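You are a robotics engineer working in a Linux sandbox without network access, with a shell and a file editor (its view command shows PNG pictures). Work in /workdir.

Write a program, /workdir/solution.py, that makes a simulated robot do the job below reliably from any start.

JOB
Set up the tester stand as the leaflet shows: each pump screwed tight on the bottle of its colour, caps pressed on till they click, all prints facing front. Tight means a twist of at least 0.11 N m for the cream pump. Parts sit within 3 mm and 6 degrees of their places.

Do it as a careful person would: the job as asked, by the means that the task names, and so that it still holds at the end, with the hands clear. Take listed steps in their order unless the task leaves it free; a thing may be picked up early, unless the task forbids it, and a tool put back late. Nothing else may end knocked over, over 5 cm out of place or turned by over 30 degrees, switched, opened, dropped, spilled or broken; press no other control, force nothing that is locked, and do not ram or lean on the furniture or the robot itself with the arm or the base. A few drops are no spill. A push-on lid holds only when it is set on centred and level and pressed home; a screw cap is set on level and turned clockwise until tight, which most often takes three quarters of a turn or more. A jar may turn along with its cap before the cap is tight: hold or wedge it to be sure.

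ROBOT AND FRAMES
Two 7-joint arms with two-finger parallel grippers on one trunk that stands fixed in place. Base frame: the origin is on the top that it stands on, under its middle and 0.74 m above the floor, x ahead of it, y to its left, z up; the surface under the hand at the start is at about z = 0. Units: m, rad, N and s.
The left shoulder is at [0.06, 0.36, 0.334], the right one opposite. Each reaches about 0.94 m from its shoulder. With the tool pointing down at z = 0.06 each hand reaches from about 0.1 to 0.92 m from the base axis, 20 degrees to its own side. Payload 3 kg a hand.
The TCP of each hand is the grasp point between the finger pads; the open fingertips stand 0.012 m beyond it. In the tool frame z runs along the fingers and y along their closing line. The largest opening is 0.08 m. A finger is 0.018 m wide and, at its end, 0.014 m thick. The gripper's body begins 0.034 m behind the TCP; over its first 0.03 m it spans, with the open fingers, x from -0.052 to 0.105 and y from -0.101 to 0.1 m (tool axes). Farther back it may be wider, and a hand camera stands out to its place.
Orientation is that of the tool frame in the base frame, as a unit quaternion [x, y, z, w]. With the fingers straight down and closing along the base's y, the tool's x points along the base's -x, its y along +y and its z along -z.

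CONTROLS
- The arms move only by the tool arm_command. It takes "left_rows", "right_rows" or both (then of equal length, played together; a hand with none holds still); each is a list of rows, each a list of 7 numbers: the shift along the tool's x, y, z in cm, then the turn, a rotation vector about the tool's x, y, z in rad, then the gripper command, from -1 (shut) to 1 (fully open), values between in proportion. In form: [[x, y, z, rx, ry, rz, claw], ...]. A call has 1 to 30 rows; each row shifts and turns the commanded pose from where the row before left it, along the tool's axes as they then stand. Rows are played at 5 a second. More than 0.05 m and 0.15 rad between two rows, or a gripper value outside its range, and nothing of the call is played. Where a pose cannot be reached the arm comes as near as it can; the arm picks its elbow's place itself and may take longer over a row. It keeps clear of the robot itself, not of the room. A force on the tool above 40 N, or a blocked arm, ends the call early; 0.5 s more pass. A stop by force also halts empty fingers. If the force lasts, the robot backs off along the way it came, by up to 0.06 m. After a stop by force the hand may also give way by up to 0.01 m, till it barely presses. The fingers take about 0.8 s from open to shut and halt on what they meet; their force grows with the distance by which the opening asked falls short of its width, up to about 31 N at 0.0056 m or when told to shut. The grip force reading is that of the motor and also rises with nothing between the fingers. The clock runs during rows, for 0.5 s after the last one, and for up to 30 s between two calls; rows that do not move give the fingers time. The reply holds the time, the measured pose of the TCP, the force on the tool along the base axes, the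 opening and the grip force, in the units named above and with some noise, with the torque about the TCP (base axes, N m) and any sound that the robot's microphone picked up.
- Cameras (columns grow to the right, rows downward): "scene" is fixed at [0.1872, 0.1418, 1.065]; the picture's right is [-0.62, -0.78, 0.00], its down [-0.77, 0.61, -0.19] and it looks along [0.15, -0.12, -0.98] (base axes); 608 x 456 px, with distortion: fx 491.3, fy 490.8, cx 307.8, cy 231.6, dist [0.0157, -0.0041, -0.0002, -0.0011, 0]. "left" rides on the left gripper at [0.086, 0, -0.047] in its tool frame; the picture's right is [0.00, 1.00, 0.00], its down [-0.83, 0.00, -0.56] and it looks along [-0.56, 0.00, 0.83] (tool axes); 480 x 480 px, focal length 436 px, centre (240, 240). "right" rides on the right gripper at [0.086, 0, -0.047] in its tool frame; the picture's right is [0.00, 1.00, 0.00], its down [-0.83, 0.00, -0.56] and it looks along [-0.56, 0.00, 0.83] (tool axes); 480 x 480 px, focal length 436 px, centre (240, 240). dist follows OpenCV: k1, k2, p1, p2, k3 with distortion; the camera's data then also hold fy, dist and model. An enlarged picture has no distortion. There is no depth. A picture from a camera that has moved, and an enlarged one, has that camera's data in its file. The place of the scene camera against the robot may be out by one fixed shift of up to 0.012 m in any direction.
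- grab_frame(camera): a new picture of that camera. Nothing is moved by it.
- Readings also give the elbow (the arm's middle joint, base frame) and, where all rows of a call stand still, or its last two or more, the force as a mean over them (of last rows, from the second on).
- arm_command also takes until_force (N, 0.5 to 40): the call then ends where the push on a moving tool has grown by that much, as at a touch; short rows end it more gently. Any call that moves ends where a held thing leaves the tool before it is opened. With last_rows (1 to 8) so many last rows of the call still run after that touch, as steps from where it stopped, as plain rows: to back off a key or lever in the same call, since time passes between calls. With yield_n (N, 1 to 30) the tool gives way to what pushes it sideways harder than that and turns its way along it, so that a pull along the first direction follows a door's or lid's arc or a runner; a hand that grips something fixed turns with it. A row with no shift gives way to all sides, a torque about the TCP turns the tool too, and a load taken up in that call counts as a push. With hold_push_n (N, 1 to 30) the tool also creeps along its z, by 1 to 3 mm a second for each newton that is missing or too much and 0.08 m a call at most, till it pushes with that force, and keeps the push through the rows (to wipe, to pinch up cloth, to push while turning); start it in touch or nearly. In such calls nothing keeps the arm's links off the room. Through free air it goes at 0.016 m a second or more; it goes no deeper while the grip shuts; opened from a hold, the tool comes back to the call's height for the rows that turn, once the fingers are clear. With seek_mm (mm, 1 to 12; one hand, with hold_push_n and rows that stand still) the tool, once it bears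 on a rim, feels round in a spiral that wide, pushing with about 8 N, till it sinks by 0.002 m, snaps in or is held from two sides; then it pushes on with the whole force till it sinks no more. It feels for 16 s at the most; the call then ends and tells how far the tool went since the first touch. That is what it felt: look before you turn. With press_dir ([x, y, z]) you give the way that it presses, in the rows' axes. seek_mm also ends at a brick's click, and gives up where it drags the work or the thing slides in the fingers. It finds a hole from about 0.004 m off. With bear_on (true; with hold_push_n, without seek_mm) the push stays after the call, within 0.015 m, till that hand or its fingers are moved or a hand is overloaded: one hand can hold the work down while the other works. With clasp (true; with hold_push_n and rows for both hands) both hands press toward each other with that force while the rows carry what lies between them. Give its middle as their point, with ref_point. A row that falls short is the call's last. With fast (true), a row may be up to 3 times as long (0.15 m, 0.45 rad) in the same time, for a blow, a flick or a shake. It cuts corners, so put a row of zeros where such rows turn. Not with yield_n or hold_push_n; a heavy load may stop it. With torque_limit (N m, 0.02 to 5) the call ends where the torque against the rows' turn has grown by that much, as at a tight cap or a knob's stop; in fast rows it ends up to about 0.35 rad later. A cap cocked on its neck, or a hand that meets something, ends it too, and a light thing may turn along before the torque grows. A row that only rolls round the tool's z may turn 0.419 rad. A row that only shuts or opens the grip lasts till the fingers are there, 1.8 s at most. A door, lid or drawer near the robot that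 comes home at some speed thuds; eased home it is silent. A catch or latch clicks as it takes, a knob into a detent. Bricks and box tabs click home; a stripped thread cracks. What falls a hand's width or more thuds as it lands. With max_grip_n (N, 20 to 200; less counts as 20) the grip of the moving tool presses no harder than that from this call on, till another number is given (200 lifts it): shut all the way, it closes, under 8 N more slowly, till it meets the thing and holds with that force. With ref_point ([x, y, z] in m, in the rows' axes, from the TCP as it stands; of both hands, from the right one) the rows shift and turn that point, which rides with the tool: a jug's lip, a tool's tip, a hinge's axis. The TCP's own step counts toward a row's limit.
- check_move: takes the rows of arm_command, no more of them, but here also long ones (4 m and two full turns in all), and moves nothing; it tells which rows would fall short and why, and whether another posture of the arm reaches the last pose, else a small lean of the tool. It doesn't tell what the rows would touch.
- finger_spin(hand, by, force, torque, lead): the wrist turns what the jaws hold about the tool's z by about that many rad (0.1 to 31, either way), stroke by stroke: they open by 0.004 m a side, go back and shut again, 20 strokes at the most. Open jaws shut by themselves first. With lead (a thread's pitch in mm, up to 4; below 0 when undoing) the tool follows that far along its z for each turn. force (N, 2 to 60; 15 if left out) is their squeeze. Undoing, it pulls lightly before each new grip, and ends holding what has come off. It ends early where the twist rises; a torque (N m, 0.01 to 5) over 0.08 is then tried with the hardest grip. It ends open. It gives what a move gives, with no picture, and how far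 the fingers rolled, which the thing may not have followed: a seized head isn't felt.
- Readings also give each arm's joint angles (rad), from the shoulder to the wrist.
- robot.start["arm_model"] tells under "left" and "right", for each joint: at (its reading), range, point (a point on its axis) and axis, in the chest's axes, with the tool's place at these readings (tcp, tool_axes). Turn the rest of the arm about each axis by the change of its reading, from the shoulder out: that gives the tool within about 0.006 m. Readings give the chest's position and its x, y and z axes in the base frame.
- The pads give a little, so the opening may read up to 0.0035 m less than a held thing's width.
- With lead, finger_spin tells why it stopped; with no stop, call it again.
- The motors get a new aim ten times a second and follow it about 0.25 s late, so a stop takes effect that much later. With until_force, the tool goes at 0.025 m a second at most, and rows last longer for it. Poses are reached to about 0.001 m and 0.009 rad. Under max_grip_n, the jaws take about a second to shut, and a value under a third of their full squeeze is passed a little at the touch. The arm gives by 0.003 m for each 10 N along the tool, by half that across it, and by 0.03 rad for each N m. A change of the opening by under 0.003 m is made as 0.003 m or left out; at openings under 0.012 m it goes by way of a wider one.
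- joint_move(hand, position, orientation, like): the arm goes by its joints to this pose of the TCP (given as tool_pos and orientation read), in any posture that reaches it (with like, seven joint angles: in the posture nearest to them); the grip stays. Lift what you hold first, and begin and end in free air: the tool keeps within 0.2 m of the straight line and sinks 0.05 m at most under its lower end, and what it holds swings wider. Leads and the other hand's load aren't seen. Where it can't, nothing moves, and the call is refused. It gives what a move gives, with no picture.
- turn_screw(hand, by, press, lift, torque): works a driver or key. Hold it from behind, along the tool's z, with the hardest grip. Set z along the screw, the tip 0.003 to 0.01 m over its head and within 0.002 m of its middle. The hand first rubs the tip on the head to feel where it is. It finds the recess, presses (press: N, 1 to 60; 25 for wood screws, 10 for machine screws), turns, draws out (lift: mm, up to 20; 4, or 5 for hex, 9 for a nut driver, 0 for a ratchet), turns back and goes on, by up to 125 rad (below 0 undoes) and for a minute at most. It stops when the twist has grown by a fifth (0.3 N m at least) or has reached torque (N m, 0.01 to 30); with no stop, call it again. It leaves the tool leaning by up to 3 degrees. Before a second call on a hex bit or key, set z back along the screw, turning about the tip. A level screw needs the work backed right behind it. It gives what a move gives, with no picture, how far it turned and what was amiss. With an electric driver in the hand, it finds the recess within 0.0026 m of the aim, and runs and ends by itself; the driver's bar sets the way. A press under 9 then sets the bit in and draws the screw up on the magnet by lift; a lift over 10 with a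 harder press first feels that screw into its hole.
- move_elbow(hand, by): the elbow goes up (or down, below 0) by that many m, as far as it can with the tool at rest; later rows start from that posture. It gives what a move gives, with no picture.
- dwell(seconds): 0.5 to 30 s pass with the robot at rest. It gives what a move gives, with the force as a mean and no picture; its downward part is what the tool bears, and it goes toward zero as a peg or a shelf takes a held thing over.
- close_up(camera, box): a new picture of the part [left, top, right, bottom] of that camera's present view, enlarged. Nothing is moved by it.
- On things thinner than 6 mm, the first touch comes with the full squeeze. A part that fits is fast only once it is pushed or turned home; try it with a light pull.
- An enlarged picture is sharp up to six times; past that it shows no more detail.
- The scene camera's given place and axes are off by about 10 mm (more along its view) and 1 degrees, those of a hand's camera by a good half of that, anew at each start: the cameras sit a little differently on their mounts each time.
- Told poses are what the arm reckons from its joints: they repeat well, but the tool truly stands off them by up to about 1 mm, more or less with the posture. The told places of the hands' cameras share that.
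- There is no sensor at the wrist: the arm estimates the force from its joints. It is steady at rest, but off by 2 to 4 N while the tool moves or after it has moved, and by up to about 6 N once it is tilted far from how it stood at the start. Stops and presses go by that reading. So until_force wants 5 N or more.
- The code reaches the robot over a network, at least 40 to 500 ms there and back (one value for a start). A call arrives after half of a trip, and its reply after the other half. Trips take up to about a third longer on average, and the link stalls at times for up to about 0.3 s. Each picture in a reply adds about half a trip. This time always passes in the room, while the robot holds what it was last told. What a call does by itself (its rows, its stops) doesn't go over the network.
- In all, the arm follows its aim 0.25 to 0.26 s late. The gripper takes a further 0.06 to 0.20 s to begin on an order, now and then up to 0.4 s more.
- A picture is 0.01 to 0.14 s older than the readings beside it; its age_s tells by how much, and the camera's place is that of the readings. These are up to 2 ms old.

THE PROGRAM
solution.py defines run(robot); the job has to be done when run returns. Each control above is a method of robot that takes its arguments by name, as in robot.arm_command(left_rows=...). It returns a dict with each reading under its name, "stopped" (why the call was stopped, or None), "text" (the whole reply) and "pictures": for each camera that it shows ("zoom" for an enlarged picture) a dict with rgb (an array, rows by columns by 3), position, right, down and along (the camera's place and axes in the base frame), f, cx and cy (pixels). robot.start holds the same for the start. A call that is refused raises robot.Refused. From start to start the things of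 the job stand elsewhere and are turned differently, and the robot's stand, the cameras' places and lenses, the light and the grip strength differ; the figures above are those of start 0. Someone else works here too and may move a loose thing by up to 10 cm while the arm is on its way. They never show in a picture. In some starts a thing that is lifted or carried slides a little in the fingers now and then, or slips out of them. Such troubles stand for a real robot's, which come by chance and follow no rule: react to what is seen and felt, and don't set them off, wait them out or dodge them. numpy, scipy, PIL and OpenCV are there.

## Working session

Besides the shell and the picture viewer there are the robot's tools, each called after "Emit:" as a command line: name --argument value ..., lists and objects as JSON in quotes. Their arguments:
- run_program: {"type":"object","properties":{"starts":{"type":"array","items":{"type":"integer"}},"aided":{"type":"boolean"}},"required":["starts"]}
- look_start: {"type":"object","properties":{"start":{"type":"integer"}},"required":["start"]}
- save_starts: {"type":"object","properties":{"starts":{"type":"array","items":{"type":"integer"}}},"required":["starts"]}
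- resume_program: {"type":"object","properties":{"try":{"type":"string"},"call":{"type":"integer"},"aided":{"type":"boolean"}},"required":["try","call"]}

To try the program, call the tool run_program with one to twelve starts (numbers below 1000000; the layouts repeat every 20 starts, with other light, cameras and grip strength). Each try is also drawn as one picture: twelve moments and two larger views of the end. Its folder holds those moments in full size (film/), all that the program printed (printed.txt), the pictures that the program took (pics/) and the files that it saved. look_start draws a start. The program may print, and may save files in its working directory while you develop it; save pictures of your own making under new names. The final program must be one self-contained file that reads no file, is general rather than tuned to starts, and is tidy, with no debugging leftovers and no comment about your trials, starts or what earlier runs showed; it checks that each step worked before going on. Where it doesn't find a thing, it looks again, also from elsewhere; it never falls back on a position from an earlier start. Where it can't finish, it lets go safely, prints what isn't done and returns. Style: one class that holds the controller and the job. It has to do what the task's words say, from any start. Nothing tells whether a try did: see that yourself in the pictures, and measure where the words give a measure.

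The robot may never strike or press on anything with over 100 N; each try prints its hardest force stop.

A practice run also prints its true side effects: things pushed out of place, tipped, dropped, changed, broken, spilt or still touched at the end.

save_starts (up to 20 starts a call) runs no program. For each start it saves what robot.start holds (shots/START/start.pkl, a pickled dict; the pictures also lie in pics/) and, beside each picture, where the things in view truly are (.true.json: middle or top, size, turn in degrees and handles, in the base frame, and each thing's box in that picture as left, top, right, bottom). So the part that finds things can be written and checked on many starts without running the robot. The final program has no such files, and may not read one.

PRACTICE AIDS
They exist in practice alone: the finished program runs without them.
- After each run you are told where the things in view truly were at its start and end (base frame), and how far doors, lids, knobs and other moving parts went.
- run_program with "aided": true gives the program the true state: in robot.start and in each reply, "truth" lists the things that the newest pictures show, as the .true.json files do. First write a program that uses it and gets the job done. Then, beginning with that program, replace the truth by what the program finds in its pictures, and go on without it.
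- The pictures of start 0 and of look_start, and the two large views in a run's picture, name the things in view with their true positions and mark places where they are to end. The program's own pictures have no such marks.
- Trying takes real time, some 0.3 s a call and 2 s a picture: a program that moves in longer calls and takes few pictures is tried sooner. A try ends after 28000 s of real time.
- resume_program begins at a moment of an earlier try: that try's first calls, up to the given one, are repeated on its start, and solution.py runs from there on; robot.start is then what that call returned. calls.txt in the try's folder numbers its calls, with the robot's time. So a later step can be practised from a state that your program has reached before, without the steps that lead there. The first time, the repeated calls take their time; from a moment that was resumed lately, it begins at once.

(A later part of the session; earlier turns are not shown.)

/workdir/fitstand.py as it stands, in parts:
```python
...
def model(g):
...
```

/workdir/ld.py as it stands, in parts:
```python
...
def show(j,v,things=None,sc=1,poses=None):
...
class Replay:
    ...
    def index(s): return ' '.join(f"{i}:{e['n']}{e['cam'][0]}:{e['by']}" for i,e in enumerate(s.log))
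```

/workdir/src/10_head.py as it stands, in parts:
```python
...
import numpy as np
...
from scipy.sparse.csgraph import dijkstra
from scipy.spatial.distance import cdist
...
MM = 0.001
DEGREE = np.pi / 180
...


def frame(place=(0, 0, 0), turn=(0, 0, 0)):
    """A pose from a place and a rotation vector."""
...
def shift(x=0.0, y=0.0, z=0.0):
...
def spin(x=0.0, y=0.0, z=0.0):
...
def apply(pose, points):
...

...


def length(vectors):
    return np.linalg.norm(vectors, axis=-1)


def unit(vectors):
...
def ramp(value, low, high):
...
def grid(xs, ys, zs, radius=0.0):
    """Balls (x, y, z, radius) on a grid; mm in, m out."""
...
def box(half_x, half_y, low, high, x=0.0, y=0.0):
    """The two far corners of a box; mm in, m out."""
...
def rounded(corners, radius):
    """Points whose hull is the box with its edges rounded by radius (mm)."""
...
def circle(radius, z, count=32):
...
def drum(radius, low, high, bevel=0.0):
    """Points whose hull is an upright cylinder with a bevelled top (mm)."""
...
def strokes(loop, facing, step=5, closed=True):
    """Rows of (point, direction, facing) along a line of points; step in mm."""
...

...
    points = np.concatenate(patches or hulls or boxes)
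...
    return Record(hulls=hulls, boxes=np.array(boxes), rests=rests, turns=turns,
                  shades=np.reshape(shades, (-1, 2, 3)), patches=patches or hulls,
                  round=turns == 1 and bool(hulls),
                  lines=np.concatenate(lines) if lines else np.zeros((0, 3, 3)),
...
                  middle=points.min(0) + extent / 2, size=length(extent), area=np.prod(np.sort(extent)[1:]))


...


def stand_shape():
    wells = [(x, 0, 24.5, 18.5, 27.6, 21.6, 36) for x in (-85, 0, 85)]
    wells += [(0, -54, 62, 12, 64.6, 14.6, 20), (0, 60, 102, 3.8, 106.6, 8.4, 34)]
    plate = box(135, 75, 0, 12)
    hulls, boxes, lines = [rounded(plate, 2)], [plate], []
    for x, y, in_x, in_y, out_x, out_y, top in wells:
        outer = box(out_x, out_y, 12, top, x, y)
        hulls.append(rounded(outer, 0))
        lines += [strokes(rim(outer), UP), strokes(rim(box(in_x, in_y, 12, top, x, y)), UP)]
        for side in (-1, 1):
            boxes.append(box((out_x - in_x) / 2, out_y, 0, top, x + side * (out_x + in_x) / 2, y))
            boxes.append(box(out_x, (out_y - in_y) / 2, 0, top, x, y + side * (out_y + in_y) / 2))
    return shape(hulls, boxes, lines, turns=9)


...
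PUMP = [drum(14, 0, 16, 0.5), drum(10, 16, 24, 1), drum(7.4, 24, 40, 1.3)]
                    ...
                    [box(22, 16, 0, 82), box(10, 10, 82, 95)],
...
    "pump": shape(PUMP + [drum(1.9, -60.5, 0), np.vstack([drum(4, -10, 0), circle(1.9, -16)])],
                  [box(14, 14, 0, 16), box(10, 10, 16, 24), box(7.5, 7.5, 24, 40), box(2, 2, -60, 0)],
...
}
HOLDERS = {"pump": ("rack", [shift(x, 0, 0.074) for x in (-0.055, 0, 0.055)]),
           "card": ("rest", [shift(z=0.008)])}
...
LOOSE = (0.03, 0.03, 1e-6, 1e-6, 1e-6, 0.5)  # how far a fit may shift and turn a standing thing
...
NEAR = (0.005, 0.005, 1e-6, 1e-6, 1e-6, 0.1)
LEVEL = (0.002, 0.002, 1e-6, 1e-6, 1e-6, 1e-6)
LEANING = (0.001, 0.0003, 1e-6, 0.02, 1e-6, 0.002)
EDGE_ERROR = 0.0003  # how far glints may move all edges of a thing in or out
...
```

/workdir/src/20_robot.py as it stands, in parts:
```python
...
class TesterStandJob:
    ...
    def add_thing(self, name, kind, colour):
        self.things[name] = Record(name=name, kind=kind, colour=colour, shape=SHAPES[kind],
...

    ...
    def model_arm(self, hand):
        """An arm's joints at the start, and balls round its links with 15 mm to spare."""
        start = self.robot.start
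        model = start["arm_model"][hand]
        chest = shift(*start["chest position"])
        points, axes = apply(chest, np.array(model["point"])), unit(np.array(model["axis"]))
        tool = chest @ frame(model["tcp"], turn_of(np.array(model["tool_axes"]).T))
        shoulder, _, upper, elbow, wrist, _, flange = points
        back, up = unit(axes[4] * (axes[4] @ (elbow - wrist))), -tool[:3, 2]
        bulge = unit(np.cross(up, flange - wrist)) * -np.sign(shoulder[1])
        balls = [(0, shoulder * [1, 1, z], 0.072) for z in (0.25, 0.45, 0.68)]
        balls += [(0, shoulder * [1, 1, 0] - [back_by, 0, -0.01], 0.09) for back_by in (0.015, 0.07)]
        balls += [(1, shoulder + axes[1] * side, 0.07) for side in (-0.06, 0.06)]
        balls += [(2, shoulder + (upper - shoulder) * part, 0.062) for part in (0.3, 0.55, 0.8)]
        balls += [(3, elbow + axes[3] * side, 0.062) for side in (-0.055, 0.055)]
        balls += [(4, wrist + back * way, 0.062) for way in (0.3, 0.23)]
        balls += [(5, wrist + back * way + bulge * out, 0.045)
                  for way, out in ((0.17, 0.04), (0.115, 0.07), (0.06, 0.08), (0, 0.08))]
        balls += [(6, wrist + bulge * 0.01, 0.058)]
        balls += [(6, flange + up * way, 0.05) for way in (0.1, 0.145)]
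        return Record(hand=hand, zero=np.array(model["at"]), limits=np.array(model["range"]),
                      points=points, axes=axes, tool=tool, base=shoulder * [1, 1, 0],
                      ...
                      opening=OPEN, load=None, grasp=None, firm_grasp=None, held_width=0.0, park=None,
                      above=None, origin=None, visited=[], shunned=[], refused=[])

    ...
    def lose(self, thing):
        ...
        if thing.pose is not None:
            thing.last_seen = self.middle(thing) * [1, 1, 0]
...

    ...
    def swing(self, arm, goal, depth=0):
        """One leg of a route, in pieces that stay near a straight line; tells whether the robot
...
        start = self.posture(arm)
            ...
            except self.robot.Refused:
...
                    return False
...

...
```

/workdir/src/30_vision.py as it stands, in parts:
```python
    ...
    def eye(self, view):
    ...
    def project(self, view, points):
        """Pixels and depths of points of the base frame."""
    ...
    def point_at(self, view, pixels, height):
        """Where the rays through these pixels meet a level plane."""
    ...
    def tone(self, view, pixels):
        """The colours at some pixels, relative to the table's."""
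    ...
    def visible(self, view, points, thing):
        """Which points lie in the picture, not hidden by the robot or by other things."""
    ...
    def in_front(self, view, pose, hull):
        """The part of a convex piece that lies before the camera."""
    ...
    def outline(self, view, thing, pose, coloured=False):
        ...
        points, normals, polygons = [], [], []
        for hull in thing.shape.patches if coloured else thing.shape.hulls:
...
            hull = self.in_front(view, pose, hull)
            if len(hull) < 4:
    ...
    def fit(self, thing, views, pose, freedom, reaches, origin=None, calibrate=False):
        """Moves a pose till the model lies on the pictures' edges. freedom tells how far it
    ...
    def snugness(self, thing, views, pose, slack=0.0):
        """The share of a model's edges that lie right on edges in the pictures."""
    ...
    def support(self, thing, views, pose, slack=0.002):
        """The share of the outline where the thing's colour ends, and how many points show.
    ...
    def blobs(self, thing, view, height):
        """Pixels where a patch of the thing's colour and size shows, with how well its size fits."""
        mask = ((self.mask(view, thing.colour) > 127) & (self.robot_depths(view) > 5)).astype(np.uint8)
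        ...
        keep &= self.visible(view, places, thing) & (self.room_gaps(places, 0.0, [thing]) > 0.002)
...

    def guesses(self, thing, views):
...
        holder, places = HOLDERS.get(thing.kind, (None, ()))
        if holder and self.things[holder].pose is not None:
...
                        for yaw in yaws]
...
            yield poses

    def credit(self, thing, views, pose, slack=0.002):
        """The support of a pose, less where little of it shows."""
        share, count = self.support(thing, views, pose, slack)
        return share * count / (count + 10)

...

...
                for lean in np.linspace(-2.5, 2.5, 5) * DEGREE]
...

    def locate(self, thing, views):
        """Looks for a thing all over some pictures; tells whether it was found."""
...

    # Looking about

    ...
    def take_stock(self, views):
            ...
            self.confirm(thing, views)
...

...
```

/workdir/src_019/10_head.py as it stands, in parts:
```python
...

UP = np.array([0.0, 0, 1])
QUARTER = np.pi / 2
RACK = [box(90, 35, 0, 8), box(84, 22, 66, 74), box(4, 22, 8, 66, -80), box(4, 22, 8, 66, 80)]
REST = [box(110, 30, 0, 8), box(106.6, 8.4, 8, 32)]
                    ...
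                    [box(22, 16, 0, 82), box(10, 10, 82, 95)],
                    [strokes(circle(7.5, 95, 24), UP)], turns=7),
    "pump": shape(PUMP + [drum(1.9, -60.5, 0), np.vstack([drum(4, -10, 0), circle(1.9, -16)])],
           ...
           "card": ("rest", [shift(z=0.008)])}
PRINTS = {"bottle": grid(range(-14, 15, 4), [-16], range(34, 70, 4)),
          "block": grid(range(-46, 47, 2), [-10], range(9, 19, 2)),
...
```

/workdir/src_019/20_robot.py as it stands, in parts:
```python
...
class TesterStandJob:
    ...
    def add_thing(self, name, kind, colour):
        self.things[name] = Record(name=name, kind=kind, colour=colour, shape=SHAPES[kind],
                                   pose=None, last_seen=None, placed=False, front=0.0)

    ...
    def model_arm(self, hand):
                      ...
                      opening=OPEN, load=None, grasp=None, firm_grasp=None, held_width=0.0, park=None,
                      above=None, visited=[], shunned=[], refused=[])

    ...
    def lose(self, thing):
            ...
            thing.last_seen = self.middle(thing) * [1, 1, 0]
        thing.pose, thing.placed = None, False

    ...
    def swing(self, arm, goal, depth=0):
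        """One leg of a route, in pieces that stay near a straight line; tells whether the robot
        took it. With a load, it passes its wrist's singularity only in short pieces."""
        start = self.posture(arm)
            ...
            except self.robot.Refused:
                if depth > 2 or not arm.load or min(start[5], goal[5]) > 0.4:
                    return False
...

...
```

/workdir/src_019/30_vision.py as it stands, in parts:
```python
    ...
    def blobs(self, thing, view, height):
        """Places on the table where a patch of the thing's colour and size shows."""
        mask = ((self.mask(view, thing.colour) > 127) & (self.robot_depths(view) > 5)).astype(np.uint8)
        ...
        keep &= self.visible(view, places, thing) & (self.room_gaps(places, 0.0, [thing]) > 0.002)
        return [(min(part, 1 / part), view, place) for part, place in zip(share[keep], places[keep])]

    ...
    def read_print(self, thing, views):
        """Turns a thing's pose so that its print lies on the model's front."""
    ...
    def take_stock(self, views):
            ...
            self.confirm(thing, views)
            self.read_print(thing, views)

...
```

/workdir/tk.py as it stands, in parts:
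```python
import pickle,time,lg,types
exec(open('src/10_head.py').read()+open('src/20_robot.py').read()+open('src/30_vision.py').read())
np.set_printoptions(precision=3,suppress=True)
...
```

View /workdir/pics/a.png

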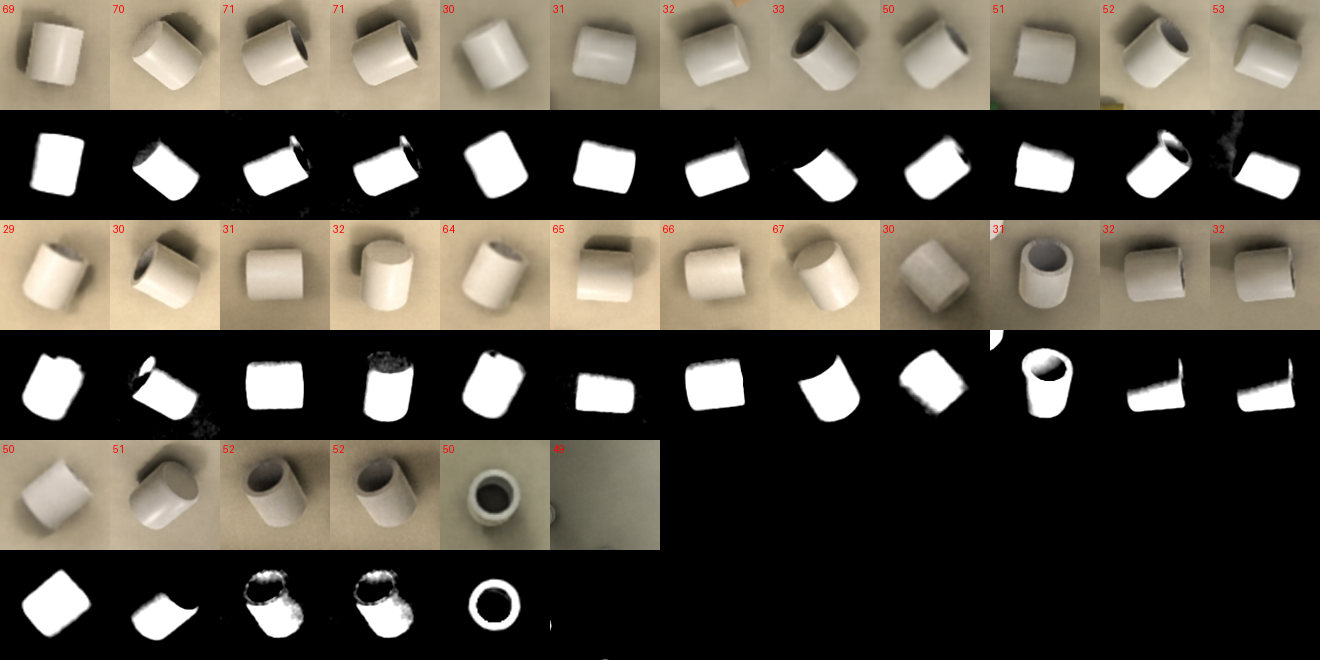

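```bash
cd /workdir; cp -r src src_019; python - <<'E'
import re
def sub(path, old, new, count=1):
    s=open(path).read(); assert s.count(old)>=1, (path, old[:60]); open(path,'w').write(s.replace(old,new,count))
H='src/10_head.py'
s=open(H).read()
a=s.index('def shape('); b=s.index('def stand_shape')
s=s[:a]+'''def shape(hulls, boxes, lines=(), rests=(UP,), turns=1, shades=(), patches=None, twins=()):
    """A part's model: convex pieces for its outline, boxes for clearance and hiding, lines that
    show on it, the sides it can have up, how many yaws to try, boxes for what stands on it, the
    pieces that show its colour, if not all do, and the axes of half turns that leave it alike."""
    points = np.concatenate(patches or hulls or boxes)
    extent, centre = np.ptp(points, axis=0), np.mean(boxes[0], 0)
    return Record(hulls=hulls, boxes=np.array(boxes), rests=rests, turns=turns,
                  shades=np.reshape(shades, (-1, 2, 3)), patches=patches or hulls,
                  round=turns == 1 and bool(hulls),
                  lines=np.concatenate(lines) if lines else np.zeros((0, 3, 3)),
                  corners=np.array([corner for part in boxes for corner in product(*part.T)]),
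                  twins=[np.eye(4)] + [frame(centre, np.pi * axis) @ shift(*-centre) for axis in twins],
                  middle=points.min(0) + extent / 2, size=length(extent), area=np.prod(np.sort(extent)[1:]))


def resting(model, up):
    """The pose in which a part has one side up, with its middle over the table's origin."""
    pose = frame(turn=Rotation.align_vectors([UP], [up])[0].as_rotvec())
    x, y, _ = apply(pose, model.middle[None])[0]
    return shift(-x, -y, -apply(pose, model.corners)[:, 2].min()) @ pose


'''+s[b:]
s=s.replace('DEGREE = np.pi / 180\n','DEGREE = np.pi / 180\nX, Y, UP = np.eye(3)\n')
s=s.replace('UP = np.array([0.0, 0, 1])\nQUARTER = np.pi / 2\n','')
s=s.replace('''[strokes(circle(7.5, 95, 24), UP)], turns=7),''','''[strokes(circle(7.5, 95, 24), UP)], (UP, Y, X), 7, twins=[UP]),''')
s=s.replace('''                  patches=PUMP),
    "cap": shape([drum(13.5, 0, 29, 1.3)], [box(13.5, 13.5, 0, 29)], patches=[drum(13.5, 24, 29, 1.3)]),
    "block": shape([rounded(box(60, 10, 0, 26), 1)], [box(60, 10, 0, 26)], turns=11),
    "card": shape([rounded(box(100, 2, 0, 180), 0)], [box(100, 2, 0, 180)], rests=(), turns=2),
''','''                  rests=(X, unit(X - 0.29 * UP)), patches=PUMP),
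    "cap": shape([drum(13.5, 0, 29, 1.3)], [box(13.5, 13.5, 0, 29)], rests=(UP, X), twins=[Y],
                 patches=[np.vstack([drum(13.5, 0, 5), drum(13.5, 24, 29, 1.3)])]),
    "block": shape([rounded(box(60, 10, 0, 26), 1)], [box(60, 10, 0, 26)], rests=(UP, Y, X), turns=11,
                   twins=[UP, Y, X]),
    "card": shape([rounded(box(100, 2, 0, 180), 0)], [box(100, 2, 0, 180)], rests=(), turns=2, twins=[UP]),
''')
a=s.index('PRINTS = {'); b=s.index('LOOSE = ')
s=s[:a]+'''# What tells a part from its twins: points on its print or its opening, and the way they face.
MARKS = {"bottle": (grid(range(-14, 15, 4), [-16], range(34, 70, 4))[:, :3], -Y),
         "cap": (np.vstack([circle(11.8, 0), circle(6, 0)]), -UP),
         "block": (grid(range(-46, 47), [-10], (7, 8.5, 10, 14, 15.5, 17))[:, :3], -Y),
         "card": (grid(range(-90, 91, 10), [-2], range(124, 176, 10))[:, :3], -Y)}
'''+s[b:]
s=s.replace('''NEAR = (''','''ASKEW = (0.01, 0.01, 0.008, 0.15, 0.15, 0.15)
NEAR = (''')
open(H,'w').write(s)

R='src/20_robot.py'
sub(R,'pose=None, last_seen=None, placed=False, front=0.0)','pose=None, last_seen=None, seat=None, stage=0, votes=None)')
sub(R,'thing.pose, thing.placed = None, False','thing.pose, thing.stage = None, 0')
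sub(R,'above=None, visited','above=None, origin=None, visited')
sub(R,'''if depth > 2 or not arm.load or min(start[5], goal[5]) > 0.4:''','''if depth > 2 or not arm.load:''')
sub(R,'''took it. With a load, it passes its wrist's singularity only in short pieces."""''','''took it. With a load, a piece that it refuses may still pass in halves."""''')

V='src/30_vision.py'
sub(V,'''        for hull in thing.shape.patches if coloured else thing.shape.hulls:
            hull = self.in_front(view, pose, hull)''','''        for hull in thing.shape.patches if coloured else thing.shape.hulls:
            if coloured and thing.colour == "white":  # lower down it takes on the table's colour
                hull = hull[(hull - thing.shape.middle) @ pose[2, :3] > -MM]
            hull = self.in_front(view, pose, hull)''')
s=open(V).read()
a=s.index('    def guesses('); b=s.index('    # Looking about')
s=s[:a]+'''    def guesses(self, thing, views):
        """Sets of poses that a thing may have at one place, the likelier places first."""
        holder, places = HOLDERS.get(thing.kind, (None, ()))
        if holder and self.things[holder].pose is not None:
            yield [self.things[holder].pose @ place for place in places]
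        if thing.last_seen is not None and thing.seat is not None:
            yield [self.first_rest(thing)]
        rests = [resting(thing.shape, up) for up in thing.shape.rests]
        heights = [apply(rest, thing.shape.middle[None])[0, 2] for rest in rests]
        found = [blob for view in views if rests for blob in self.blobs(thing, view, heights[0])]
        for _, view, pixel in sorted(found, key=lambda blob: -blob[0])[:10]:
            reach, poses = thing.shape.size / 8, []
            for rest, height in zip(rests, heights):
                place = self.point_at(view, pixel, height) * [1, 1, 0]
                yaws = np.linspace(0, 2 * np.pi, thing.shape.turns if upright(rest) else 9, endpoint=False)
                fits = [self.fit(thing, [view], frame(place, yaw * UP) @ rest, LOOSE, (reach, reach / 2, reach / 3))
                        for yaw in yaws]
                poses += sorted(fits, key=lambda pose: -self.credit(thing, [view], pose, reach / 4))[:2]
            yield poses

    def credit(self, thing, views, pose, slack=0.002):
        """The support of a pose, less where little of it shows."""
        share, count = self.support(thing, views, pose, slack)
        return share * count / (count + 10)

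    def merit(self, thing, views, pose):
        """How well a pose agrees with both the colours and the edges, from 0 to 1."""
        return (self.credit(thing, views, pose) + self.snugness(thing, views, pose, EDGE_ERROR)) / 2

    def refined(self, thing, views, pose, freedom=NEAR):
        """A pose fitted from up to a centimetre off. The card can only lean in its slot."""
        if thing.kind != "card":
            return self.fit(thing, views, pose, freedom, (0.008, 0.005, 0.003, -0.002, 0, 0))
        fits = [self.fit(thing, views, pose @ spin(x=lean), LEANING, (-0.002, -0.0015, -0.001, 0, 0), pose)
                for lean in np.linspace(-2.5, 2.5, 5) * DEGREE]
        return max(fits, key=lambda fit: self.snugness(thing, views, fit, EDGE_ERROR))

    def locate(self, thing, views):
        """Looks for a thing all over some pictures; tells whether it was found."""
        best, found, thing.pose = 0.0, None, None
        for poses in self.guesses(thing, views):
            for pose in poses:
                pose = self.refined(thing, views, pose)
                merit = self.merit(thing, views, pose) - 0.05 * (not upright(pose))
                if merit > best and self.credit(thing, views, pose) > 0.42:
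                    best, found = merit, pose
            if best > 0.72:
                break
        if found is not None and best < 0.65 and thing.last_seen is not None:
            askew = self.refined(thing, views, self.refined(thing, views, found, ASKEW), ASKEW)
            found = askew if self.merit(thing, views, askew) > best + 0.15 else found
        thing.pose = found
        thing.votes = np.array([0.0 if upright(twin) or thing.last_seen is not None else -10.0
                                for twin in thing.shape.twins])
        return found is not None

    def confirm(self, thing, views):
        """Refines a thing's pose where it was last seen; tells whether it is still there.
        The card's place is that of its rest, which shows from all sides."""
        pose, rest = thing.pose, self.things["rest"]
        if thing.kind == "card" and length((pose - rest.pose)[:3, 3]) < 0.03:
            if not self.confirm(rest, views):
                return False
            pose = rest.pose @ HOLDERS["card"][1][0] @ spin(z=np.pi * (pose[:3, 0] @ rest.pose[:3, 0] < 0))
        fitted = self.refined(thing, views, pose)
        there = self.credit(thing, views, fitted) > 0.4
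        if there:
            thing.pose = pose if thing.kind == "card" else fitted
        return there

    def read_mark(self, thing, views):
        """Turns a thing's pose into the twin of it whose print or opening the pictures show."""
        if thing.kind in MARKS:
            twins = thing.shape.twins
            thing.votes += [sum(self.mark_shows(thing, view, thing.pose @ twin) for view in views) for twin in twins]
            best = thing.votes.argmax()
            thing.pose, thing.votes = thing.pose @ twins[best], thing.votes[np.arange(len(twins)) ^ best]

    @staticmethod
    def certainty(thing):
        return thing.votes[0] - thing.votes[1:].max(initial=-10)

    def mark_shows(self, thing, view, pose):
        """Up to 1 where the mark shows as the pose has it, down to -1 where it does not."""
        points, normal = apply(pose, MARKS[thing.kind][0]), pose[:3, :3] @ MARKS[thing.kind][1]
        way = self.eye(view)[:3, 3] - points.mean(0)
        facing = unit(way) @ normal
        shown = self.visible(view, points, thing)
        if facing < 0.2 or shown.mean() < 0.5:
            return 0.0
        pixels = self.project(view, points)[0]
        tones = self.tone(view, pixels)
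        if thing.kind == "bottle":  # a white label
            label = np.median(tones[shown], 0)
            marked = ramp(label.min() / label.max(), 0.65, 0.85)
        elif thing.kind == "cap":  # a dark hollow within the rim
            edge, hollow = np.median(tones[:, 1].reshape(2, -1), axis=1)
            marked = ramp(1 - hollow / edge, 0.08, 0.25)
        elif thing.kind == "block":  # fine lettering in the upper rows alone
            rows = tones[:, 1].reshape(-1, 6)
            fine, coarse = (gaussian_filter1d(rows, blur, axis=0) for blur in (0.8, 4))
            ink = (abs(fine - coarse) / coarse)[shown.reshape(-1, 6).mean(1) > 0.4]
            marked = ramp(np.median(ink[:, 3:]) - np.median(ink[:, :3]), 0.012, 0.03)
        else:  # a coloured band
            marked = ramp(self.share(view, thing.colour, pixels[shown]).mean(), 0.1, 0.4)
        return (2 * marked - 1) * shown.mean() * ramp(facing * 0.3 / length(way), 0.12, 0.6)

'''+s[b:]
s=s.replace('''        return [(min(part, 1 / part), view, place) for part, place in zip(share[keep], places[keep])]''','''        return [(min(part, 1 / part), view, pixel) for part, pixel in zip(share[keep], centres[1:][keep])]''')
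s=s.replace('"""Places on the table where a patch of the thing\'s colour and size shows."""','"""Pixels where a patch of the thing\'s colour and size shows, with how well its size fits."""')
s=s.replace('self.read_print(thing, views)','self.read_mark(thing, views)')
open(V,'w').write(s)
sub(H,'from scipy.sparse','from scipy.ndimage import gaussian_filter1d\nfrom scipy.sparse')
sub(H,'''def length(vectors):''','''def upright(pose):
    return pose[2, 2] > 0.8


def length(vectors):''')
E
grep -n "QUARTER" src/*.py
```

```text
(no output)
```

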